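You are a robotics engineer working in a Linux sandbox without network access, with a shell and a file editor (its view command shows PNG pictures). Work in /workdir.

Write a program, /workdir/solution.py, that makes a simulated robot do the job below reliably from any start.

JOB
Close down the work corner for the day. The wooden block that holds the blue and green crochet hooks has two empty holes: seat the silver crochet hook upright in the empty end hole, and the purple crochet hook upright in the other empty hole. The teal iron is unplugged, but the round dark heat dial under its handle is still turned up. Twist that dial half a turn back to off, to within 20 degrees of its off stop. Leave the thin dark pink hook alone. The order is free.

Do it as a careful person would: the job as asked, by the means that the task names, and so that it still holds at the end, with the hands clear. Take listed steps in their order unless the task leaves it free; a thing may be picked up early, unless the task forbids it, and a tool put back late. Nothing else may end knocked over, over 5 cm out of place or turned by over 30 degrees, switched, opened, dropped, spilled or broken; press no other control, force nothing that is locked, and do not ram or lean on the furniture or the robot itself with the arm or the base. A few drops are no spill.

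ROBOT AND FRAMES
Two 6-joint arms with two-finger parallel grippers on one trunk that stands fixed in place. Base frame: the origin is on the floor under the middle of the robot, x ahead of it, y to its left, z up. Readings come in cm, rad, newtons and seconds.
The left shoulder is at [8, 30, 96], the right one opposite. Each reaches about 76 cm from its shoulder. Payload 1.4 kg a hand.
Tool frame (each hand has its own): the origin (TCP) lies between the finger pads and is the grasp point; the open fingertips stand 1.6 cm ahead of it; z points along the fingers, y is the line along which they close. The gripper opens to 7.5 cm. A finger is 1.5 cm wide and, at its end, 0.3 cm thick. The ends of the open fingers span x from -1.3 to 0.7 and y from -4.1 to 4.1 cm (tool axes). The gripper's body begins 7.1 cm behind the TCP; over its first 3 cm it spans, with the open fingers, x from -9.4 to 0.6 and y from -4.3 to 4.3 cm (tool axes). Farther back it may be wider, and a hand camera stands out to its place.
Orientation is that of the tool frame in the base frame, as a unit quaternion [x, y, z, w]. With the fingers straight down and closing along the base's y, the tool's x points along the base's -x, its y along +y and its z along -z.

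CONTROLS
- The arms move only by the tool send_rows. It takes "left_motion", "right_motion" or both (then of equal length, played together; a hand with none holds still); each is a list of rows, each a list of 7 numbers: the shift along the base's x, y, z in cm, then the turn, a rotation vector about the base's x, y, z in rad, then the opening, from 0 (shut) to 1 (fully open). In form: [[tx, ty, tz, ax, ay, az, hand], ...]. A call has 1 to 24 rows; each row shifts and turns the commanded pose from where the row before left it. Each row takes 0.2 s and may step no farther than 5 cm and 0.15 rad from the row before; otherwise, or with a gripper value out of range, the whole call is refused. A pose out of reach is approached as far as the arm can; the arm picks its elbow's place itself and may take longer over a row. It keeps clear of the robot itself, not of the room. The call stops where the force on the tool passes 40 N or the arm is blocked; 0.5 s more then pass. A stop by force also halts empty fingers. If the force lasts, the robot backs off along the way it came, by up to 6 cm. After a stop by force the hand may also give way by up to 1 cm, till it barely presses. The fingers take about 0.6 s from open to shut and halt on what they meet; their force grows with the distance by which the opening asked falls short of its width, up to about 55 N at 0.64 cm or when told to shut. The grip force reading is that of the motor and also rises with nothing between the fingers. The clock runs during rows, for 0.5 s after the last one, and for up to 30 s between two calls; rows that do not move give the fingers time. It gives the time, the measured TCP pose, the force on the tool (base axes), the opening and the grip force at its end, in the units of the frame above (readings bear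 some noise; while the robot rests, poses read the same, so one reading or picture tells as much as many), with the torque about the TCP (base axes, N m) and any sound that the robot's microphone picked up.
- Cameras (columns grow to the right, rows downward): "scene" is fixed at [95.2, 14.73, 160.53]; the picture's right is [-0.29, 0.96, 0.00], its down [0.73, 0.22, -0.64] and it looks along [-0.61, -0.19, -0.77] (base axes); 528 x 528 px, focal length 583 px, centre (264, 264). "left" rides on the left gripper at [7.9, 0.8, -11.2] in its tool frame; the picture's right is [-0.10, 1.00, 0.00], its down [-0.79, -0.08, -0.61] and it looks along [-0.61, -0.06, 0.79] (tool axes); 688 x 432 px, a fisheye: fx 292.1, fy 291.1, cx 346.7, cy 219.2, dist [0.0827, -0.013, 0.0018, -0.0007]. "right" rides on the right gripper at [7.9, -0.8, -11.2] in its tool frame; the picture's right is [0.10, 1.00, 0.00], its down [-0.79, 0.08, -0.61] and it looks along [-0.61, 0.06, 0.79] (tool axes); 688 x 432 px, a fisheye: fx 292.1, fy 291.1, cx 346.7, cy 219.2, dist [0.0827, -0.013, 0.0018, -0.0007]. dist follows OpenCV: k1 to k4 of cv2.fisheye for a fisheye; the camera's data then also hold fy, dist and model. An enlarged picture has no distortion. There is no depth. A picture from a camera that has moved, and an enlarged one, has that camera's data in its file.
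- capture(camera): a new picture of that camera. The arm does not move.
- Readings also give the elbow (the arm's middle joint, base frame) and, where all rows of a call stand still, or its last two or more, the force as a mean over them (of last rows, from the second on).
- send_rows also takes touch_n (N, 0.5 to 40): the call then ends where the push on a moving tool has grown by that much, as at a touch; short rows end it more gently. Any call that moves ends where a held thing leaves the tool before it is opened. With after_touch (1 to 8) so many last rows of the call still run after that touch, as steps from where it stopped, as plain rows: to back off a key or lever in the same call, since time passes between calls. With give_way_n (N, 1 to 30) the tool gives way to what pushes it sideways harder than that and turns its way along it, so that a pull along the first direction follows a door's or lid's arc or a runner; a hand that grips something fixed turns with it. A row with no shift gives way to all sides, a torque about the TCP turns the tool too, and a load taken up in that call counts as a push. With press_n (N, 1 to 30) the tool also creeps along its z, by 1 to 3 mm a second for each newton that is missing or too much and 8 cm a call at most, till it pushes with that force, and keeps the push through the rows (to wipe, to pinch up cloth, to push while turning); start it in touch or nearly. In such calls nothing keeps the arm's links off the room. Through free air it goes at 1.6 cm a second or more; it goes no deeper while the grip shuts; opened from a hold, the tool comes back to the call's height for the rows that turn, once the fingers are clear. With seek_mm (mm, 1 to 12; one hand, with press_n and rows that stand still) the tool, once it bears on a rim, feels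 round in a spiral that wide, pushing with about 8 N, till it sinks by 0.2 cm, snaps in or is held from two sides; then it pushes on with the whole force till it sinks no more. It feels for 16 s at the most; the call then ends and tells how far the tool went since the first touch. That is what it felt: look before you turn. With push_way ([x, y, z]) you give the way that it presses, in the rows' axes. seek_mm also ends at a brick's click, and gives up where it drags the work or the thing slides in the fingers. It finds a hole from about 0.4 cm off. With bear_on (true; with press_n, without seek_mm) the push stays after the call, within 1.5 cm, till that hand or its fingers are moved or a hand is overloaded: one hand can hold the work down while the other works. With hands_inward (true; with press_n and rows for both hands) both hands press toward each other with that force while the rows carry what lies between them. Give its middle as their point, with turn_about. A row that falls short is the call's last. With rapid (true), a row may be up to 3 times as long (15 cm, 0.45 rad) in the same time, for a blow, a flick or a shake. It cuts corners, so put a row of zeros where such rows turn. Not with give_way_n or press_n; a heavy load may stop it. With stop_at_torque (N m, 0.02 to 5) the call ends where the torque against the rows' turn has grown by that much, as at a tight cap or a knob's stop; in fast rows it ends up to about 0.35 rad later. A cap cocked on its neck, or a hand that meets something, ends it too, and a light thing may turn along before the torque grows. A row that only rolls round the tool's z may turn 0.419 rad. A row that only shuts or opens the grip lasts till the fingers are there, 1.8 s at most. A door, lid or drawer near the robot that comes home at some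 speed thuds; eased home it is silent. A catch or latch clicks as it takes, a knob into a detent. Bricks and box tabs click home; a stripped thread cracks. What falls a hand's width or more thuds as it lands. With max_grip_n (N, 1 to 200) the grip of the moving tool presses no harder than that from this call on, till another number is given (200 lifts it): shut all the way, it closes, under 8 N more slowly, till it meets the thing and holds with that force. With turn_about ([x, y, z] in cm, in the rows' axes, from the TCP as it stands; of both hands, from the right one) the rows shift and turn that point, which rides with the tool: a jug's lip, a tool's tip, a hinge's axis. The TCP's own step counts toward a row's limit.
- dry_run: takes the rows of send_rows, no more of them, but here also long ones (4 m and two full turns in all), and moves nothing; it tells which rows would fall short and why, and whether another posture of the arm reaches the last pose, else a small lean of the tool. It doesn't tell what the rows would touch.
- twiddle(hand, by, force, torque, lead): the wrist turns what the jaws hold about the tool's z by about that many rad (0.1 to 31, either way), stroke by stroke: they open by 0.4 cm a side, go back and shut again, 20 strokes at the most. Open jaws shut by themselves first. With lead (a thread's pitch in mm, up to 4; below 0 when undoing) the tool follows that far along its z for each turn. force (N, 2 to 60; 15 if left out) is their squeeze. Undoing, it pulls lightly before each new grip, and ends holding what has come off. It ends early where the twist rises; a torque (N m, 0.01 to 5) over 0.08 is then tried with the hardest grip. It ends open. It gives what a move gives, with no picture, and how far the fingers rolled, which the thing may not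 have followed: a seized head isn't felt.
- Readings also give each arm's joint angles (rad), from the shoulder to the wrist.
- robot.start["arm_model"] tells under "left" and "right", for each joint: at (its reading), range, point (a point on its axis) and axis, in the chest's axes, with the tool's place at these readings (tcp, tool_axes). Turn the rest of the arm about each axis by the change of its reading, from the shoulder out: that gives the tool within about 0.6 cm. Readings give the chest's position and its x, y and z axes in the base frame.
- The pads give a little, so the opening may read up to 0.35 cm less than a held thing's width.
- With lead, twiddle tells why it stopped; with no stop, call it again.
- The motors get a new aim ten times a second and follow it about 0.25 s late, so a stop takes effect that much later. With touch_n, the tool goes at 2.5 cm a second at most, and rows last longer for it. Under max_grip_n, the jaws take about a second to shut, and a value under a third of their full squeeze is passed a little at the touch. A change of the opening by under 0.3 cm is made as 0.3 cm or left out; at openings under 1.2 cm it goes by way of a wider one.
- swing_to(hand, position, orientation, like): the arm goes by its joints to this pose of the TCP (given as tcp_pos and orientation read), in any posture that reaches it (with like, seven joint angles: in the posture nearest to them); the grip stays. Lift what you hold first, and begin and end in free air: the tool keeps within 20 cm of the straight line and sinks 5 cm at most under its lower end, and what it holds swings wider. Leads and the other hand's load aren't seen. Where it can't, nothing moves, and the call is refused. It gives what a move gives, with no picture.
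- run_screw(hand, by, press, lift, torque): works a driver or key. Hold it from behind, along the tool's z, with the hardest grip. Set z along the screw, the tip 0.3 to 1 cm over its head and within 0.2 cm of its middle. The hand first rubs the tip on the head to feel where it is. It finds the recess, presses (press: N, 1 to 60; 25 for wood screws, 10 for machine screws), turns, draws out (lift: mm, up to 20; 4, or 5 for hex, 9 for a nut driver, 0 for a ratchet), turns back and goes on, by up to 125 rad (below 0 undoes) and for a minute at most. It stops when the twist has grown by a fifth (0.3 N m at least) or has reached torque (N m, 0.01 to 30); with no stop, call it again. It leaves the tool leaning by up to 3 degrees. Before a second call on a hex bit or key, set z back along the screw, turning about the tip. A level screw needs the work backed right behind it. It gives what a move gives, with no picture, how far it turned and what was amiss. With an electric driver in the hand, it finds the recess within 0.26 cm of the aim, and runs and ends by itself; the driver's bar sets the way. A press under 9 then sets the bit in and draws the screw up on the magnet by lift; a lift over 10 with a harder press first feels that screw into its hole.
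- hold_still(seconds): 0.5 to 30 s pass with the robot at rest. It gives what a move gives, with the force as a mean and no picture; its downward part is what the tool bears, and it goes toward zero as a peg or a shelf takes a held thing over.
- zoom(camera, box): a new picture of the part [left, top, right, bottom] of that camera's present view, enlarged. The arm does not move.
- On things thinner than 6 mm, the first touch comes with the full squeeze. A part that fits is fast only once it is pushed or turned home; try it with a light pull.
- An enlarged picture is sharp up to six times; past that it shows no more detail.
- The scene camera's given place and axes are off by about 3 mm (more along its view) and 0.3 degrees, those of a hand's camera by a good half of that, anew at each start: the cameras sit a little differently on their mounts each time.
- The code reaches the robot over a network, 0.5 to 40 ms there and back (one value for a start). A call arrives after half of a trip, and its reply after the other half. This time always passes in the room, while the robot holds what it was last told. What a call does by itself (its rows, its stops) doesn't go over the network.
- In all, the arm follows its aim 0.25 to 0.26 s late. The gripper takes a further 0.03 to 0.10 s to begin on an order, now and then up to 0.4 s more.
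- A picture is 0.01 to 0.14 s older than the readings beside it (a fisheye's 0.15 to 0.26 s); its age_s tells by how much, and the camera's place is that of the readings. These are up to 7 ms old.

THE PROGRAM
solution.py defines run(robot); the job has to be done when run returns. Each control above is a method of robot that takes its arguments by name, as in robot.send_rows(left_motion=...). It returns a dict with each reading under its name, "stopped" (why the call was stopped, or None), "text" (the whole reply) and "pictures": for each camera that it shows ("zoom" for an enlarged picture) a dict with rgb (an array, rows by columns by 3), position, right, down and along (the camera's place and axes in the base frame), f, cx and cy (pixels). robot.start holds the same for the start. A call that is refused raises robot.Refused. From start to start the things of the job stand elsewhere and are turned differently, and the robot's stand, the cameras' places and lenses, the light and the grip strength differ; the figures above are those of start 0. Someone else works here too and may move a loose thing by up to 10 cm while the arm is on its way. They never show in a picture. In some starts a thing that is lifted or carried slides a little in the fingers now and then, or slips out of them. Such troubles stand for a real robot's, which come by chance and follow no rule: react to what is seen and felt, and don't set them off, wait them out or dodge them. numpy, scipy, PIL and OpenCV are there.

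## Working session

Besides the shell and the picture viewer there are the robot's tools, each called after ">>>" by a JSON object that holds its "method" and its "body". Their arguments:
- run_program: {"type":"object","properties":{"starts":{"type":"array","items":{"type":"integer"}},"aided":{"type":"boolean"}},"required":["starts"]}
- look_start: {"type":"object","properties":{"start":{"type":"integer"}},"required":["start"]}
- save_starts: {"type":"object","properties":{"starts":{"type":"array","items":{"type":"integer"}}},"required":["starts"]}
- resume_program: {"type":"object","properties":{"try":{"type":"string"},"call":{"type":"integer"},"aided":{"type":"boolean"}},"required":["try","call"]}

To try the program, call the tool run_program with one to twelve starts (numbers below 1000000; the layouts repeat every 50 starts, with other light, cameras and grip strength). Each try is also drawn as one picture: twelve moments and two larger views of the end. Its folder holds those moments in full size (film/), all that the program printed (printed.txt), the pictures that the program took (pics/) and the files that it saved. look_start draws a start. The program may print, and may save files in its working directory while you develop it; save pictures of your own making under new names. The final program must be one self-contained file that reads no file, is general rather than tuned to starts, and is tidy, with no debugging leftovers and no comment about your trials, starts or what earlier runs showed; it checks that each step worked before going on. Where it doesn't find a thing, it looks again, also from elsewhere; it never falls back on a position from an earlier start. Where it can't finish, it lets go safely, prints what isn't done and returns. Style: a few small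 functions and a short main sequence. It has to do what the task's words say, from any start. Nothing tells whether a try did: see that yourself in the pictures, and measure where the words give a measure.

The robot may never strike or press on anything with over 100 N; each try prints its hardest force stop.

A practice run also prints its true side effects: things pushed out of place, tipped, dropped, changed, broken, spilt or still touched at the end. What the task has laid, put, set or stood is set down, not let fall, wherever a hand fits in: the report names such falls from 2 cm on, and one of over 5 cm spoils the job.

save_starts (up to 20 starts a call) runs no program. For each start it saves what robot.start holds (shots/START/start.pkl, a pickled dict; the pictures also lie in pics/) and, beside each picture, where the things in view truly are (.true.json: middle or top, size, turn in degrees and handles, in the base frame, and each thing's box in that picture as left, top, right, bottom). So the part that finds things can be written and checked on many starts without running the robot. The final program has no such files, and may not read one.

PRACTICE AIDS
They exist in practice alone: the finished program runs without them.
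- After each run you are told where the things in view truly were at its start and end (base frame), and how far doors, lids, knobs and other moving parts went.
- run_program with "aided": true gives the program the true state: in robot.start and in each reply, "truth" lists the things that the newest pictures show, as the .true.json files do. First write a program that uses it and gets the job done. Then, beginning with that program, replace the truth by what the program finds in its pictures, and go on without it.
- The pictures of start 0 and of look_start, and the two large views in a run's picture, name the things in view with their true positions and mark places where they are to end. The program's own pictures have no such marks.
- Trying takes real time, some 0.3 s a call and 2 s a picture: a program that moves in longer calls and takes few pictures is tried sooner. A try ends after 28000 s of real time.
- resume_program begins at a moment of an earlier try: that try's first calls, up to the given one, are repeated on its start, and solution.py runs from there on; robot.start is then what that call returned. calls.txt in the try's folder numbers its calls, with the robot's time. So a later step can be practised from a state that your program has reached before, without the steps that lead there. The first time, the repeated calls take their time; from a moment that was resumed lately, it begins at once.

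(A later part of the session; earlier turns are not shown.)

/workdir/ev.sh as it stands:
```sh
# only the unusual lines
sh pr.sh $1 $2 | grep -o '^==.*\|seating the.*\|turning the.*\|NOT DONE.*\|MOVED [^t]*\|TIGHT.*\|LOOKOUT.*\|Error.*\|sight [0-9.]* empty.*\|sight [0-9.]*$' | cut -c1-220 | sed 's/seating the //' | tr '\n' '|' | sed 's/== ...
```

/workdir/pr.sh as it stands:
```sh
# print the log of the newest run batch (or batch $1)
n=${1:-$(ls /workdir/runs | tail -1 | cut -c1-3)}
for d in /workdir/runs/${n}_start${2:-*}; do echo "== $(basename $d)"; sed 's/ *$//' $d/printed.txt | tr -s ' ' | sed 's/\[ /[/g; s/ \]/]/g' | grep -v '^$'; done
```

>>> {"method": "run_program", "body": {"starts": [2,6,7,8,10,19,22,25], "aided": true}}

```text
start 2: the program ran to its end; ended at 358 s after 280 calls; force stops 0; side effects: none; picture: runs/023_start2/film.png
truly, at the start (base frame, cm): iron heat dial middle [43.0, -22.5, 81.9], turned to 180.0 degrees (shut 0.0, open 270.0); crochet hook middle [33.4, 10.7, 74.4], turned 155.0 degrees; fourth hook slot top [52.0, 9.0, 75.0], turned -90.0 degrees; crochet hook middle [47.5, 34.0, 74.4], turned -6.0 degrees; third hook slot top [52.0, 13.0, 75.0], turned -90.0 degrees; iron middle [43.0, -21.0, 81.6], turned -90.0 degrees; crochet hook middle [52.0, 21.0, 82.5], turned 9.0 degrees; crochet hook middle [51.5, 17.5, 82.4], turned 136.0 degrees; yarn scale tare button middle [33.4, 43.5, 75.9], slid to -0.0 (shut 0.0, open 0.2); hook stand middle [52.0, 15.0, 76.7], turned -90.0 degrees; yarn scale middle [42.0, 49.0, 74.9], turned -90.0 degrees; bead bowl middle [63.0, 31.0, 76.6], turned -90.0 degrees; cotton lining middle [69.5, -25.4, 75.3], its own corners [[59.6, -14.7, 75.3], [58.5, -34.1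, 75.3], [78.1, -35.4, 75.7], [79.3, -16.0, 75.3]], 100% lying open; granny square middle [65.0, 47.0, 74.3], its own corners [[57.1, 50.0, 74.3], [62.0, 39.1, 74.3], [72.9, 44.0, 74.3], [68.0, 54.9, 74.3]], 100% lying open; felt pressing mat middle [69.0, -19.5, 74.6], turned -90.0 degrees; crochet hook middle [68.0, 13.0, 74.2], turned -90.0 degrees
truly, at the end (base frame, cm): iron heat dial middle [43.0, -22.5, 81.9], turned to 0.0 degrees (shut 0.0, open 270.0); crochet hook middle [52.0, 8.9, 82.5], turned 109.0 degrees; fourth hook slot top [52.0, 9.0, 75.0], turned -90.0 degrees; crochet hook middle [52.0, 13.1, 82.5], turned 54.0 degrees; third hook slot top [52.0, 13.0, 75.0], turned -90.0 degrees; iron middle [43.0, -21.0, 81.6], turned -90.0 degrees; crochet hook middle [51.5, 17.5, 82.4], turned 136.0 degrees; crochet hook middle [52.0, 21.0, 82.5], turned -114.0 degrees; hook stand middle [52.0, 15.0, 76.7], turned -90.0 degrees; yarn scale tare button middle [33.4, 43.5, 75.9], slid to -0.0 (shut 0.0, open 0.2)
truly, parts that move: iron heat dial turns from 0 (shut) to 270 (open) degrees: 180 at the start, -0 to 180 on the way, 0 at the end; yarn scale tare button slides from 0 (shut) to 2 (open) mm: -0 at the start, -0 to -0 on the way, -0 at the end

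start 6: the program ran to its end; ended at 477 s after 343 calls; force stops 0; side effects: iron was pushed out of place; picture: runs/023_start6/film.png
truly, at the start (base frame, cm): iron heat dial middle [53.0, -22.5, 81.9], turned to 180.0 degrees (shut 0.0, open 270.0); crochet hook middle [44.9, 10.4, 74.4], turned -76.0 degrees; fourth hook slot top [62.0, 9.0, 75.0], turned -90.0 degrees; crochet hook middle [58.6, 37.6, 74.4], turned -6.0 degrees; third hook slot top [62.0, 13.0, 75.0], turned -90.0 degrees; iron middle [53.0, -21.0, 81.6], turned -90.0 degrees; yarn scale tare button middle [43.4, 43.5, 75.9], slid to -0.0 (shut 0.0, open 0.2); crochet hook middle [62.0, 21.0, 82.5], turned 9.0 degrees; crochet hook middle [61.5, 17.5, 82.4], turned 136.0 degrees; yarn scale middle [52.0, 49.0, 74.9], turned -90.0 degrees; hook stand middle [62.0, 15.0, 76.7], turned -90.0 degrees; bead bowl middle [73.0, 31.0, 76.6], turned -90.0 degrees; cotton lining middle [79.5, -25.4, 75.3], its own corners [[69.6, -14.7, 75.3], [68.5, -34.1, 75.3], [88.1, -35.4, 75.7], [89.3, -16.0, 75.3]], 100% lying open; granny square middle [75.0, 47.0, 74.3], its own corners [[67.1, 50.0, 74.3], [72.0, 39.1, 74.3], [82.9, 44.0, 74.3], [78.0, 54.9, 74.3]], 100% lying open; felt pressing mat middle [79.0, -19.5, 74.6], turned -90.0 degrees; crochet hook middle [78.0, 13.0, 74.2], turned -90.0 degrees
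truly, at the end (base frame, cm): iron heat dial middle [65.2, -23.6, 81.9], turned to 90.0 degrees (shut 0.0, open 270.0); crochet hook middle [61.9, 9.0, 82.5], turned 176.0 degrees; fourth hook slot top [62.0, 9.0, 75.0], turned -90.0 degrees; crochet hook middle [61.9, 12.9, 82.5], turned 54.0 degrees; third hook slot top [62.0, 13.0, 75.0], turned -90.0 degrees; crochet hook middle [61.4, 17.5, 82.4], turned 135.0 degrees; crochet hook middle [62.0, 21.0, 82.5], turned -113.0 degrees
truly, parts that move: iron heat dial turns from 0 (shut) to 270 (open) degrees: 180 at the start, 82.6 to 180 on the way, 90 at the end; yarn scale tare button slides from 0 (shut) to 2 (open) mm: -0 at the start, -0 to -0 on the way, -0 at the end

start 7: the program ran to its end; ended at 812 s after 608 calls; force stops 0; side effects: none; picture: runs/023_start7/film.png
truly, at the start (base frame, cm): iron heat dial middle [43.0, -27.5, 81.9], turned to 180.0 degrees (shut 0.0, open 270.0); crochet hook middle [34.1, -2.0, 74.4], turned -45.0 degrees; fourth hook slot top [52.0, 4.0, 75.0], turned -90.0 degrees; crochet hook middle [43.5, 26.2, 74.4], turned -131.0 degrees; third hook slot top [52.0, 8.0, 75.0], turned -90.0 degrees; iron middle [43.0, -26.0, 81.6], turned -90.0 degrees; yarn scale tare button middle [33.4, 38.5, 75.9], slid to -0.0 (shut 0.0, open 0.2); yarn scale middle [42.0, 44.0, 74.9], turned -90.0 degrees; crochet hook middle [52.0, 16.0, 82.5], turned 9.0 degrees; crochet hook middle [51.5, 12.5, 82.4], turned 136.0 degrees; hook stand middle [52.0, 10.0, 76.7], turned -90.0 degrees; bead bowl middle [63.0, 26.0, 76.6], turned -90.0 degrees; granny square middle [65.0, 42.0, 74.3], its own corners [[57.1, 45.0, 74.3], [62.0, 34.1, 74.3],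 [72.9, 39.0, 74.3], [68.0, 49.9, 74.3]], 100% lying open; cotton lining middle [69.5, -30.4, 75.3], its own corners [[59.6, -19.7, 75.3], [58.5, -39.1, 75.3], [78.1, -40.4, 75.7], [79.3, -21.0, 75.3]], 100% lying open; felt pressing mat middle [69.0, -24.5, 74.6], turned -90.0 degrees; crochet hook middle [68.0, 8.0, 74.2], turned -90.0 degrees
truly, at the end (base frame, cm): iron heat dial middle [43.2, -27.5, 81.9], turned to 0.2 degrees (shut 0.0, open 270.0); crochet hook middle [51.9, 4.1, 82.5], turned -153.0 degrees; fourth hook slot top [52.0, 4.0, 75.0], turned -90.0 degrees; crochet hook middle [52.2, 8.0, 82.5], turned 53.0 degrees; third hook slot top [52.0, 8.0, 75.0], turned -90.0 degrees; iron middle [43.2, -26.0, 81.6], turned -90.0 degrees; crochet hook middle [51.5, 12.5, 82.4], turned 136.0 degrees; crochet hook middle [52.0, 16.0, 82.5], turned -119.0 degrees; yarn scale tare button middle [33.4, 38.5, 75.9], slid to -0.0 (shut 0.0, open 0.2); hook stand middle [52.0, 10.0, 76.7], turned -90.0 degrees
truly, parts that move: iron heat dial turns from 0 (shut) to 270 (open) degrees: 180 at the start, -0 to 180 on the way, 0.2 at the end; yarn scale tare button slides from 0 (shut) to 2 (open) mm: -0 at the start, -0 to -0 on the way, -0 at the end

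start 8: the program ran to its end; ended at 430 s after 346 calls; force stops 0; side effects: none; picture: runs/023_start8/film.png
truly, at the start (base frame, cm): iron heat dial middle [48.0, -22.5, 81.9], turned to 180.0 degrees (shut 0.0, open 270.0); crochet hook middle [44.9, 12.4, 74.4], turned 139.0 degrees; fourth hook slot top [57.0, 9.0, 75.0], turned -90.0 degrees; crochet hook middle [52.7, 31.8, 74.4], turned 78.0 degrees; third hook slot top [57.0, 13.0, 75.0], turned -90.0 degrees; iron middle [48.0, -21.0, 81.6], turned -90.0 degrees; yarn scale tare button middle [38.4, 43.5, 75.9], slid to -0.0 (shut 0.0, open 0.2); crochet hook middle [57.0, 21.0, 82.5], turned 9.0 degrees; crochet hook middle [56.5, 17.5, 82.4], turned 136.0 degrees; yarn scale middle [47.0, 49.0, 74.9], turned -90.0 degrees; hook stand middle [57.0, 15.0, 76.7], turned -90.0 degrees; bead bowl middle [68.0, 31.0, 76.6], turned -90.0 degrees; cotton lining middle [74.5, -25.4, 75.3], its own corners [[64.6, -14.7, 75.3], [63.5, -34.1, 75.3], [83.1, -35.4, 75.7], [84.3, -16.0, 75.3]], 100% lying open; granny square middle [70.0, 47.0, 74.3], its own corners [[62.1, 50.0, 74.3], [67.0, 39.1, 74.3], [77.9, 44.0, 74.3], [73.0, 54.9, 74.3]], 100% lying open; felt pressing mat middle [74.0, -19.5, 74.6], turned -90.0 degrees; crochet hook middle [73.0, 13.0, 74.2], turned -90.0 degrees
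truly, at the end (base frame, cm): iron heat dial middle [48.1, -22.5, 81.9], turned to 0.2 degrees (shut 0.0, open 270.0); crochet hook middle [57.1, 9.0, 82.5], turned 95.0 degrees; fourth hook slot top [57.0, 9.0, 75.0], turned -90.0 degrees; crochet hook middle [57.0, 13.0, 82.5], turned 54.0 degrees; third hook slot top [57.0, 13.0, 75.0], turned -90.0 degrees; iron middle [48.1, -21.0, 81.6], turned -90.0 degrees; crochet hook middle [56.5, 17.5, 82.4], turned 136.0 degrees; crochet hook middle [57.0, 21.0, 82.5], turned -133.0 degrees; hook stand middle [57.0, 15.0, 76.7], turned -90.0 degrees; yarn scale tare button middle [38.4, 43.5, 75.9], slid to -0.0 (shut 0.0, open 0.2)
truly, parts that move: iron heat dial turns from 0 (shut) to 270 (open) degrees: 180 at the start, -0 to 180 on the way, 0.2 at the end; yarn scale tare button slides from 0 (shut) to 2 (open) mm: -0 at the start, -0 to -0 on the way, -0 at the end

start 10: the program ran to its end; ended at 426 s after 333 calls; force stops 0; side effects: none; picture: runs/023_start10/film.png
truly, at the start (base frame, cm): iron heat dial middle [43.0, -17.5, 81.9], turned to 180.0 degrees (shut 0.0, open 270.0); crochet hook middle [32.8, 15.2, 74.4], turned 133.0 degrees; fourth hook slot top [52.0, 14.0, 75.0], turned -90.0 degrees; crochet hook middle [41.5, 34.6, 74.4], turned -89.0 degrees; third hook slot top [52.0, 18.0, 75.0], turned -90.0 degrees; crochet hook middle [52.0, 26.0, 82.5], turned 9.0 degrees; crochet hook middle [51.5, 22.5, 82.4], turned 136.0 degrees; iron middle [43.0, -16.0, 81.6], turned -90.0 degrees; hook stand middle [52.0, 20.0, 76.7], turned -90.0 degrees; yarn scale tare button middle [33.4, 48.5, 75.9], slid to -0.0 (shut 0.0, open 0.2); bead bowl middle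 [63.0, 36.0, 76.6], turned -90.0 degrees; yarn scale middle [42.0, 54.0, 74.9], turned -90.0 degrees; cotton lining middle [69.5, -20.4, 75.3], its own corners [[59.6, -9.7, 75.3], [58.5, -29.1, 75.3], [78.1, -30.4, 75.7], [79.3, -11.0, 75.3]], 100% lying open; crochet hook middle [68.0, 18.0, 74.2], turned -90.0 degrees; felt pressing mat middle [69.0, -14.5, 74.6], turned -90.0 degrees; granny square middle [65.0, 52.0, 74.3], its own corners [[57.1, 55.0, 74.3], [62.0, 44.1, 74.3], [72.9, 49.0, 74.3], [68.0, 59.9, 74.3]], 100% lying open
truly, at the end (base frame, cm): iron heat dial middle [43.1, -17.5, 81.9], turned to 0.7 degrees (shut 0.0, open 270.0); crochet hook middle [51.8, 13.9, 82.5], turned -148.0 degrees; fourth hook slot top [52.0, 14.0, 75.0], turned -90.0 degrees; crochet hook middle [52.2, 18.0, 82.5], turned 54.0 degrees; third hook slot top [52.0, 18.0, 75.0], turned -90.0 degrees; iron middle [43.0, -16.0, 81.6], turned -90.0 degrees; crochet hook middle [51.5, 22.5, 82.4], turned 136.0 degrees; crochet hook middle [52.0, 26.0, 82.5], turned -120.0 degrees; hook stand middle [52.0, 20.0, 76.7], turned -90.0 degrees
truly, parts that move: iron heat dial turns from 0 (shut) to 270 (open) degrees: 180 at the start, -0 to 180 on the way, 0.7 at the end; yarn scale tare button slides from 0 (shut) to 2 (open) mm: -0 at the start, -0 to -0 on the way, -0 at the end

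start 19: the program ran to its end; ended at 736 s after 550 calls; force stops 0; side effects: none; picture: runs/023_start19/film.png
truly, at the start (base frame, cm): iron heat dial middle [48.0, -22.5, 81.9], turned to 180.0 degrees (shut 0.0, open 270.0); crochet hook middle [44.8, 4.4, 74.4], turned -42.0 degrees; fourth hook slot top [57.0, 9.0, 75.0], turned -90.0 degrees; crochet hook middle [48.0, 26.7, 74.4], turned 89.0 degrees; third hook slot top [57.0, 13.0, 75.0], turned -90.0 degrees; iron middle [48.0, -21.0, 81.6], turned -90.0 degrees; yarn scale tare button middle [38.4, 43.5, 75.9], slid to -0.0 (shut 0.0, open 0.2); crochet hook middle [57.0, 21.0, 82.5], turned 9.0 degrees; crochet hook middle [56.5, 17.5, 82.4], turned 136.0 degrees; yarn scale middle [47.0, 49.0, 74.9], turned -90.0 degrees; hook stand middle [57.0, 15.0, 76.7], turned -90.0 degrees; bead bowl middle [68.0, 31.0, 76.6], turned -90.0 degrees; granny square middle [70.0, 47.0, 74.3], its own corners [[62.1, 50.0, 74.3], [67.0, 39.1, 74.3], [77.9, 44.0, 74.3], [73.0, 54.9, 74.3]], 100% lying open; cotton lining middle [74.5, -25.4, 75.3], its own corners [[64.6, -14.7, 75.3], [63.5, -34.1, 75.3], [83.1, -35.4, 75.7], [84.3, -16.0, 75.3]], 100% lying open; felt pressing mat middle [74.0, -19.5, 74.6], turned -90.0 degrees; crochet hook middle [73.0, 13.0, 74.2], turned -90.0 degrees
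truly, at the end (base frame, cm): iron heat dial middle [48.0, -22.5, 81.9], turned to 0.0 degrees (shut 0.0, open 270.0); crochet hook middle [57.0, 8.9, 82.5], turned -132.0 degrees; fourth hook slot top [57.0, 9.0, 75.0], turned -90.0 degrees; crochet hook middle [57.1, 13.1, 82.5], turned 52.0 degrees; third hook slot top [57.0, 13.0, 75.0], turned -90.0 degrees; iron middle [48.0, -21.0, 81.6], turned -90.0 degrees; crochet hook middle [56.5, 17.5, 82.4], turned 136.0 degrees; crochet hook middle [57.0, 21.0, 82.5], turned -122.0 degrees; hook stand middle [57.0, 15.0, 76.7], turned -90.0 degrees; yarn scale tare button middle [38.4, 43.5, 75.9], slid to -0.0 (shut 0.0, open 0.2)
truly, parts that move: iron heat dial turns from 0 (shut) to 270 (open) degrees: 180 at the start, -0 to 180 on the way, 0 at the end; yarn scale tare button slides from 0 (shut) to 2 (open) mm: -0 at the start, -0 to -0 on the way, -0 at the end

start 22: the program ran to its end; ended at 275 s after 209 calls; force stops 0; side effects: none; picture: runs/023_start22/film.png
truly, at the start (base frame, cm): iron heat dial middle [48.0, -17.5, 81.9], turned to 180.0 degrees (shut 0.0, open 270.0); crochet hook middle [41.3, 16.8, 74.4], turned -74.0 degrees; fourth hook slot top [57.0, 14.0, 75.0], turned -90.0 degrees; crochet hook middle [47.1, 33.9, 74.4], turned -162.0 degrees; third hook slot top [57.0, 18.0, 75.0], turned -90.0 degrees; crochet hook middle [57.0, 26.0, 82.5], turned 9.0 degrees; iron middle [48.0, -16.0, 81.6], turned -90.0 degrees; crochet hook middle [56.5, 22.5, 82.4], turned 136.0 degrees; yarn scale tare button middle [38.4, 48.5, 75.9], slid to -0.0 (shut 0.0, open 0.2); hook stand middle [57.0, 20.0, 76.7], turned -90.0 degrees; yarn scale middle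 [47.0, 54.0, 74.9], turned -90.0 degrees; bead bowl middle [68.0, 36.0, 76.6], turned -90.0 degrees; cotton lining middle [74.5, -20.4, 75.3], its own corners [[64.6, -9.7, 75.3], [63.5, -29.1, 75.3], [83.1, -30.4, 75.7], [84.3, -11.0, 75.3]], 100% lying open; crochet hook middle [73.0, 18.0, 74.2], turned -90.0 degrees; felt pressing mat middle [74.0, -14.5, 74.6], turned -90.0 degrees; granny square middle [70.0, 52.0, 74.3], its own corners [[62.1, 55.0, 74.3], [67.0, 44.1, 74.3], [77.9, 49.0, 74.3], [73.0, 59.9, 74.3]], 100% lying open
truly, at the end (base frame, cm): iron heat dial middle [48.4, -17.4, 81.9], turned to 0.2 degrees (shut 0.0, open 270.0); crochet hook middle [56.9, 14.0, 82.5], turned 157.0 degrees; fourth hook slot top [57.0, 14.0, 75.0], turned -90.0 degrees; crochet hook middle [56.8, 18.1, 82.5], turned 57.0 degrees; third hook slot top [57.0, 18.0, 75.0], turned -90.0 degrees; iron middle [48.4, -15.9, 81.6], turned -92.0 degrees; crochet hook middle [56.4, 22.5, 82.4], turned 136.0 degrees; crochet hook middle [57.0, 26.0, 82.5], turned 159.0 degrees; hook stand middle [57.0, 20.0, 76.7], turned -90.0 degrees
truly, parts that move: iron heat dial turns from 0 (shut) to 270 (open) degrees: 180 at the start, -0 to 180 on the way, 0.2 at the end; yarn scale tare button slides from 0 (shut) to 2 (open) mm: -0 at the start, -0 to -0 on the way, -0 at the end

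start 25: the program ran to its end; ended at 382 s after 283 calls; force stops 0; side effects: none; picture: runs/023_start25/film.png
truly, at the start (base frame, cm): iron heat dial middle [53.0, -17.5, 81.9], turned to 180.0 degrees (shut 0.0, open 270.0); crochet hook middle [43.7, 15.6, 74.4], turned -115.0 degrees; fourth hook slot top [62.0, 14.0, 75.0], turned -90.0 degrees; crochet hook middle [55.0, 31.7, 74.4], turned 87.0 degrees; third hook slot top [62.0, 18.0, 75.0], turned -90.0 degrees; iron middle [53.0, -16.0, 81.6], turned -90.0 degrees; yarn scale tare button middle [43.4, 48.5, 75.9], slid to -0.0 (shut 0.0, open 0.2); crochet hook middle [62.0, 26.0, 82.5], turned 9.0 degrees; crochet hook middle [61.5, 22.5, 82.4], turned 136.0 degrees; hook stand middle [62.0, 20.0, 76.7], turned -90.0 degrees; yarn scale middle [52.0, 54.0, 74.9], turned -90.0 degrees; bead bowl middle [73.0, 36.0, 76.6], turned -90.0 degrees; crochet hook middle [78.0, 18.0, 74.2], turned -90.0 degrees; cotton lining middle [79.5, -20.4, 75.3], its own corners [[69.6, -9.7, 75.3], [68.5, -29.1, 75.3], [88.1, -30.4, 75.7], [89.3, -11.0, 75.3]], 100% lying open; granny square middle [75.0, 52.0, 74.3], its own corners [[67.1, 55.0, 74.3], [72.0, 44.1, 74.3], [82.9, 49.0, 74.3], [78.0, 59.9, 74.3]], 100% lying open; felt pressing mat middle [79.0, -14.5, 74.6], turned -90.0 degrees
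truly, at the end (base frame, cm): iron heat dial middle [53.0, -17.5, 81.9], turned to 0.5 degrees (shut 0.0, open 270.0); crochet hook middle [62.0, 14.0, 82.5], turned 158.0 degrees; fourth hook slot top [62.0, 14.0, 75.0], turned -90.0 degrees; crochet hook middle [62.0, 18.1, 82.5], turned 53.0 degrees; third hook slot top [62.0, 18.0, 75.0], turned -90.0 degrees; iron middle [53.0, -16.0, 81.6], turned -90.0 degrees; crochet hook middle [61.5, 22.5, 82.4], turned 136.0 degrees; crochet hook middle [62.0, 26.0, 82.5], turned 52.0 degrees
truly, parts that move: iron heat dial turns from 0 (shut) to 270 (open) degrees: 180 at the start, 0.5 to 180 on the way, 0.5 at the end; yarn scale tare button slides from 0 (shut) to 2 (open) mm: -0 at the start, -0 to -0 on the way, -0 at the end
```

```bash
cd /workdir && sh ev.sh | sed 's/sight 0.[0-3][0-9] empty? False|//g'
```

```text
== 023_start10|purple hook: the purple hook is not seen between the fingers|silver hook: the silver hook's shaft is not where it was expected|sight 1.03|
== 023_start19|purple hook: the block is not where it was expected|purple hook: the block is not where it was expected|purple hook: the block is not where it was expected|silver hook: the block is not where it was expected|silver hook: the block is not where it was expected|sight 0.99|
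== 023_start2|MOVED purple [47.5, 34.0, 74.4] [40.3, 27.3, 74.4] |purple hook: the purple hook has moved|sight 0.98|
== 023_start22|sight 1.07|
== 023_start25|silver hook: the block is not where it was expected|silver hook: the block is not where it was expected|sight 0.94|
== 023_start6|turning the dial off: the dial does not follow the fingertip|TIGHT WAY [2.7, 2.0, 1.5, 3.3, 2.0, 0.8]|purple hook: the purple hook is not seen between the fingers|sight 0.95|
== 023_start7|MOVED purple [39.8, 19.3, 74.4] [41.3, 24.6, 74.4] |MOVED purple [41.3, 24.6, 74.4] [41.9, 26.7, 74.4] |purple hook: the purple hook's shaft is not where it was expected|purple hook: the block is not where it was expected|purple hook: the purple hook is not seen between the fingers|purple hook: the purple hook is not seen between the fingers|silver hook: the block is not where it was expected|silver hook: the silver hook is not seen between the fingers|sight 1.05|
== 023_start8|silver hook: the silver hook's shaft is not where it was expected|sight 0.93|
```

```bash
cd /workdir && ls && wc -l src/*.py dbg.py && cat src/1_geometry.py src/2_arm.py src/3_pictures.py
```

```text
build.sh
dbg.py
dev.py
e1.py
e2.py
e3.py
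e4.py
e5.py
e6.py
e7.py
e8.py
ev.sh
keep_022.py
lg.sh
lib0.py
mont.py
my
pics
pr.sh
runs
shots
sol.py
solution.py
src
start0
t.py
t10.py
t11.py
t12.py
t13.py
t14.py
t15.py
t16.py
t17.py
t9.py
tr.py
   75 src/1_geometry.py
  163 src/2_arm.py
   85 src/3_pictures.py
  102 src/4_dial.py
  105 src/5_block.py
  149 src/6_hooks.py
  112 src/7_room.py
  128 src/8_pick.py
  149 src/9_seat.py
   56 dbg.py
 1124 total
"""Turn the iron's heat dial off and stand the purple and silver crochet hooks in their block.

Lengths are in cm. A pose is a 4 x 4 matrix in the base frame. The arms' readings are a few
degrees off, so every fine move is measured in a picture from the hand that makes it.
"""
from contextlib import contextmanager, suppress

import cv2
import numpy as np
from scipy import ndimage
from scipy.optimize import least_squares
from scipy.spatial import ConvexHull
from scipy.spatial.transform import Rotation

UP = np.array([0.0, 0.0, 1.0])
TABLE = 74.0
TABLE_COLOUR = np.array([228.0, 220.0, 209.0])


class Setback(Exception):
    """A step did not work out; it may be tried again after a fresh look."""


# ---------------------------------------------------------------- geometry

def unit(v):
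    return np.asarray(v, float) / np.linalg.norm(v, axis=-1, keepdims=True)


def heading(angle):
    return np.array([np.cos(angle), np.sin(angle), 0.0])


def frame(origin, z, x):
    """The pose at origin with that z axis, and its x axis as near to x as can be."""
    z = unit(z)
    y = unit(np.cross(z, x))
    return np.vstack([np.column_stack([np.cross(y, z), y, z, origin]), [0, 0, 0, 1]])


def place(pose, points):
    return np.asarray(points, float) @ pose[:3, :3].T + pose[:3, 3]


def shift(by):
    return frame(by, UP, heading(0))


def turn(rotvec, about=(0, 0, 0)):
    motion = np.eye(4)
    motion[:3, :3] = Rotation.from_rotvec(rotvec).as_matrix()
    return shift(about) @ motion @ shift(-np.asarray(about))


def between(a, b):
    """The shift and the rotation vector that lead from pose a to pose b."""
    return b[:3, 3] - a[:3, 3], Rotation.from_matrix(b[:3, :3] @ a[:3, :3].T).as_rotvec()


def project(cam, points):
    x, y, z = (np.dot(np.asarray(points) - cam["position"], cam[k]) for k in ("right", "down", "along"))
    if cam.get("model") == "fisheye":
        off_axis = np.hypot(x, y) + 1e-9
        angle = np.arctan2(off_axis, z)
        scale = angle * np.polyval([*cam["dist"][::-1], 1], angle ** 2) / off_axis
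    else:
        scale = 1 / np.maximum(z, 0.1)
    return np.stack([cam["cx"] + cam["f"] * x * scale, cam["cy"] + cam.get("fy", cam["f"]) * y * scale], -1)


def moved_camera(cam, motion):
    axes = {k: motion[:3, :3] @ cam[k] for k in ("right", "down", "along")}
    return dict(cam, position=place(motion, cam["position"]), **axes)


# ---------------------------------------------------------------- the arms

class Arm:
    """One arm: its kinematics, its commanded pose (aim), its moves and its camera."""

    UPPER, FORE, FORE_BEND, LINK = 26.4, 25.23, 0.2403, 7.38
    WRIST = np.array([-4.33, 0.0, -16.69])
    LIMITS = np.array([[-2.5, -1.53, 0.55, -1.53, -1.53, -2.05], [2.5, 2.05, 3.05, 1.53, 1.53, 2.05]])
    STIFFNESS = np.array([8000, 8000, 8000, 1000, 1000, 1000])  # N cm per rad
    SLACK = 2.7  # how far the aim may move before the joints' friction lets the hand follow
    WIDEST = 7.5

    def __init__(self, robot, side):
        self.robot, self.side, self.reply = robot, side, robot.start
        self.base = np.array([6.0, 30.0 if side == "left" else -30.0, 96.0])
        self.aim, self.opening = self.pose, min(self.width, self.WIDEST)
        self.held = self.latest = self.block = None
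        self.gains = 1.0

    @property
    def pose(self):
        axes = Rotation.from_quat(self.reply[self.side + "_orientation"]).as_matrix()
        return frame(self.reply[self.side + "_tcp_pos"], axes[:, 2], axes[:, 0])

    @property
    def width(self):
        return max(self.reply[self.side + "_gripper_width"], 0.0)

    @property
    def strain(self):
        return np.linalg.norm(between(self.pose, self.aim)[0])

    def joints(self, pose):
        """The joint angles for a pose; out of reach, the elbow comes out straight."""
        wrist = place(pose, self.WRIST) - self.base
        yaw = np.arctan2(wrist[1], wrist[0])
        out, side, x, z = heading(yaw), heading(yaw + np.pi / 2), pose[:3, 0], pose[:3, 2]
        pitch = np.arctan2(z @ out, z[2]) % (2 * np.pi)
        link = out * np.sin(pitch) + UP * np.cos(pitch)
        unrolled = np.cross(side, link)
        roll = np.arctan2(np.cross(unrolled, x) @ z, unrolled @ x)
        r, h = wrist @ out - self.LINK * np.sin(pitch) - 2, wrist[2] - self.LINK * np.cos(pitch)
        bend = np.arccos(np.clip((r * r + h * h - self.UPPER ** 2 - self.FORE ** 2)
                                 / (2 * self.UPPER * self.FORE), -1, 1))
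        shoulder = np.arctan2(r, h) - np.arctan2(self.FORE * np.sin(bend), self.UPPER + self.FORE * np.cos(bend))
        elbow = bend + self.FORE_BEND
        return np.array([yaw, shoulder, elbow, pitch - shoulder - elbow, np.arcsin(z @ side), roll])

    def chain(self, q):
        """The tool's pose for these joint angles, and each joint's point and axis."""
        out, side = heading(q[0]), heading(q[0] + np.pi / 2)
        upper, fore, link = (out * np.sin(a) + UP * np.cos(a) for a in np.cumsum(q[1:4]) - [0, self.FORE_BEND, 0])
        points = np.cumsum([self.base, 2 * out, self.UPPER * upper, self.FORE * fore, self.LINK * link, 0 * UP], 0)
        unrolled, z = np.cross(side, link), link * np.cos(q[4]) + side * np.sin(q[4])
        x = unrolled * np.cos(q[5]) + np.cross(z, unrolled) * np.sin(q[5])
        return frame(points[-1], z, x) @ shift(-self.WRIST), points, np.array([UP, side, side, side, -unrolled, z])

    def leeway(self, pose):
        """How far (rad) the joints stay from their ends at a pose."""
        q = self.joints(pose)
        return min(*(q - self.LIMITS[0]), *(self.LIMITS[1] - q))

    def pressing(self, pose, point, force):
        """The aim at which the soft joints, held at pose, push with force at that point."""
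        q = self.joints(pose)
        _, points, axes = self.chain(q)
        return self.chain(q + np.cross(axes, point - points) @ force / self.STIFFNESS)[0]

    def move(self, *poses, step=2.5, **options):
        """Go through the poses on straight lines, step cm a row at most, and come to rest."""
        rows, grip = [], self.opening / self.WIDEST
        for pose in poses:
            way, twist = between(self.aim, pose)
            count = int(max(np.linalg.norm(way) / step, np.linalg.norm(twist) / 0.13)) + 1
            rows += [[*map(float, way / count), *map(float, twist / count), grip]] * count
            self.aim = pose
        rows.append([0, 0, 0, 0, 0, 0, grip])
        for first in range(0, len(rows), 24):
            self.reply = self.robot.send_rows(**{self.side + "_motion": rows[first:first + 24]}, **options)
            if self.reply["stopped"] or "short by" in self.reply["text"]:
                print([l for l in self.reply['text'].split('\n') if not l.startswith(('left_','right_','chest'))]) #DEBUG
                self.aim = self.pose
                raise Setback(f"the {self.side} arm stopped: {self.reply['stopped'] or 'out of reach'}")

    def grip(self, opening, **options):
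        self.opening = float(opening)
        self.move(self.aim, **options)

    def nudge(self, pose):
        """Move the aim on by as much as the readings, which trail it, are off the pose."""
        way, twist = between(self.pose, pose)
        self.move(shift(way) @ turn(twist, self.aim[:3, 3]) @ self.aim, step=1)

    def settle(self, pose, within=0.12):
        """Nudge the hand until it is at the pose, or until something holds it back."""
        for _ in range(10):
            way, twist = between(self.pose, pose)
            if np.linalg.norm(way) + 5 * np.linalg.norm(twist) < within or self.strain > self.SLACK:
                break
            self.nudge(pose)

    def sink(self, depth, step):
        """Lower the hand straight down in steps; where something holds it up, ease off. Gives how far it went."""
        start, free_aim, sunk = self.pose, self.aim, 0.0
        while sunk < depth - step / 2:
            if free_aim[2, 3] - self.aim[2, 3] > (1.1 if sunk > 0.5 else self.SLACK):
                print('held up', self.reply['left_wrist_force'], end=' ') #DEBUG
                self.move(shift(-0.4 * UP) @ free_aim)
                break
            self.nudge(shift(-(sunk + step) * UP) @ start)
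            before, sunk = sunk, start[2, 3] - self.pose[2, 3]
            print(f'{sunk:.1f}', end=' ') #DEBUG
            free_aim = self.aim if sunk > before + 0.4 * step else free_aim
        print('sunk', round(sunk, 2), 'of', round(depth, 2), between(start, self.pose)[0]) #DEBUG
        return sunk

    def route(self, pose, height=0.0):
        """Poses within the joints' ranges on a way to pose, which first rises to that height and keeps it."""
        corners = [self.aim, *(shift(max(height - end[2, 3], 0) * UP) @ end for end in (self.aim, pose)), pose]
        corners = [np.r_[np.clip(self.joints(corner), *self.LIMITS), corner[:3, 3]] for corner in corners]
        way = []
        for a, b in zip(corners, corners[1:]):
            count = np.linalg.norm((b - a) * [14, 14, 9, 9, 9, 9, 0.2, 0.2, 0.2])
            for *q, x, y, z in np.linspace(a, b, int(np.ceil(count)) + 1)[1:]:
                hand = self.chain(q)[0]
                hand[:3, 3] = x, y, z
                way.append(self.chain(np.clip(self.joints(hand), *self.LIMITS))[0])
        return way

    def camera(self, pose):
        motion = pose @ np.linalg.inv(Arm(self.robot, self.side).pose)
        return moved_camera(self.robot.start["pictures"][self.side], motion)

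    def picture(self):
        """A wide picture of the table, by whose top this and all later pictures are cleared of their colour cast."""
        cam = self.robot.capture(camera=self.side)["pictures"][self.side]
        rgb = smooth(cam["rgb"], 2).reshape(-1, 3)
        rgb = rgb[rgb.max(1) < 245]
        self.gains = TABLE_COLOUR / np.median(rgb[rgb.min(1) >= np.percentile(rgb.min(1), 88)], axis=0)
        return dict(cam, rgb=np.float32(cam["rgb"] * self.gains))

    def close_up(self, points):
        """An enlarged picture that takes in the points."""
        cam = self.camera(self.pose)
        size = np.array(cam["rgb"].shape[1::-1])
        pixels = np.clip(project(cam, points), 0, size)
        half = np.clip(np.ptp(pixels, axis=0).max(), 115, 290) / 2
        middle = np.clip((pixels.min(0) + pixels.max(0)) / 2, half, size - half)
        box = [float(v) for v in (*(middle - half), *(middle + half))]
        cam = self.robot.zoom(camera=self.side, box=box)["pictures"]["zoom"]
        self.latest = dict(cam, rgb=np.float32(cam["rgb"] * self.gains))
        return self.latest


def around(point, radius):
    return point + radius * np.vstack([np.eye(3), -np.eye(3)])


def leaning(point, lean, azimuth=0.0):
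    """The hand at a point, its fingers leaning from straight down toward that azimuth."""
    return frame(point, np.sin(lean) * heading(azimuth) - np.cos(lean) * UP, -heading(azimuth))


# ---------------------------------------------------------------- reading pictures

CELL = 0.2
GRID = np.stack(np.meshgrid(np.arange(18, 80, CELL), np.arange(-55, 65, CELL), [TABLE], indexing="ij"), -1)[:, :, 0]
COMPASS = np.array([heading(a)[:2] for a in np.radians(np.arange(0, 360, 5))])


def sample(image, pixels):
    pixels = np.atleast_2d(pixels).astype(np.float32)
    pixels = pixels[None] if pixels.ndim == 2 else pixels
    return cv2.remap(image.astype(np.float32), pixels, None, cv2.INTER_LINEAR, borderMode=cv2.BORDER_REPLICATE)


def seen_at(cam, points):
    """The colours that a picture shows at a grid of points."""
    return sample(smooth(cam["rgb"], 0.7), project(cam, points))


def in_view(cam, pixels, border=4):
    return np.all((pixels > border) & (pixels < np.array(cam["rgb"].shape[1::-1]) - border), axis=-1)


def smooth(image, sigma):
    return cv2.GaussianBlur(image.astype(np.float32), (0, 0), sigma)


def morph(image, operation, size):
    disc = cv2.getStructuringElement(cv2.MORPH_ELLIPSE, (int(size) | 1,) * 2)
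    return cv2.morphologyEx(image.astype(np.float32), operation, disc).astype(image.dtype)


def coloured(rgb, colour):
    r, g, b = np.moveaxis(rgb + 4.0, -1, 0)
    return {"wood": lambda: (r > 1.12 * g) & (r < 1.58 * g) & (g > 1.35 * b) & (g > 35),
            "pale wood": lambda: (r > 1.12 * g) & (r < 1.58 * g) & (g > 1.18 * b) & (r > 1.42 * b) & (g > 35),
            "teal": lambda: (g > 1.12 * r) & (b > 0.85 * g) & (b < 1.12 * g) & (g > 40),
            "dark teal": lambda: (g > 1.9 * r) & (b > 0.8 * g) & (b < 1.2 * g),
            "purple": lambda: (b > 1.3 * g) & (r > 1.12 * g) & (b > 0.95 * r) & (b > 35),
            "blue": lambda: (b > 1.35 * r) & (b > 1.1 * g) & (g > r),
            "green": lambda: (g > 1.25 * r) & (g > 1.3 * b),
            "silver": lambda: np.maximum(np.maximum(r, g), b) < 1.35 * np.minimum(np.minimum(r, g), b)}[colour]()


def blobs(mask):
    """The connected parts of a mask, the largest few first."""
    labels, _ = ndimage.label(mask)
    return [labels == i + 1 for i in np.argsort(-np.bincount(labels.ravel())[1:])[:8]]


def extent(mask):
    """How far a mask reaches in each direction of the compass (pixels)."""
    return (cv2.convexHull(cv2.findNonZero(mask.astype(np.uint8)))[:, 0] @ COMPASS.T).max(0) + 0.5


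def edge_strength(image, pixels, normals, offsets):
    """The relative change of colour across the normals, at these offsets from the pixels."""
    across = normals[:, None]
    spots = pixels[:, None] + across * offsets[:, None]
    ahead, behind = (sum(sample(image, spots + way * across + k * across[..., ::-1] * [1, -1]) for k in (-2, 0, 2))
                     for way in (1, -1))
    return np.linalg.norm(np.log((ahead + 60) / (behind + 60)), axis=-1)


def drawn(cam, pose, points, ways):
    """The pixels of points on the edges of a thing, and the normals there of these edges, which run those ways."""
    pixels = project(cam, place(pose, points))
    return pixels, unit(project(cam, place(pose, points + 0.1 * ways)) - pixels)[:, ::-1] * [1, -1]


def fit_edges(cam, outline, guess, leash, reaches):
    """Fit outline(x) -> (pixels, normals) to a picture's edges; gives x and the share that fits."""
    image, x = smooth(cam["rgb"], 0.9), np.array(guess, float)
    for reach in reaches:
        pixels, normals = outline(x)
        offsets = np.arange(-reach, reach + 0.1, 0.25)
        strength = edge_strength(image, pixels, normals, offsets)
        found = pixels + normals * offsets[(strength * (1 - 0.3 * (offsets / reach) ** 2)).argmax(1), None]
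        shown = in_view(cam, pixels)
        clear = shown & (strength.max(1) > 0.04)
        fit = least_squares(lambda x: np.r_[((outline(x)[0] - found) * normals).sum(1)[clear], (x - guess) / leash],
                            x, loss="cauchy", f_scale=reach / 4, x_scale=leash, max_nfev=25)
        x = fit.x
    return x, np.sum(np.abs(fit.fun[:-len(x)]) < 1.5) / max(shown.sum(), len(shown) / 2)
```

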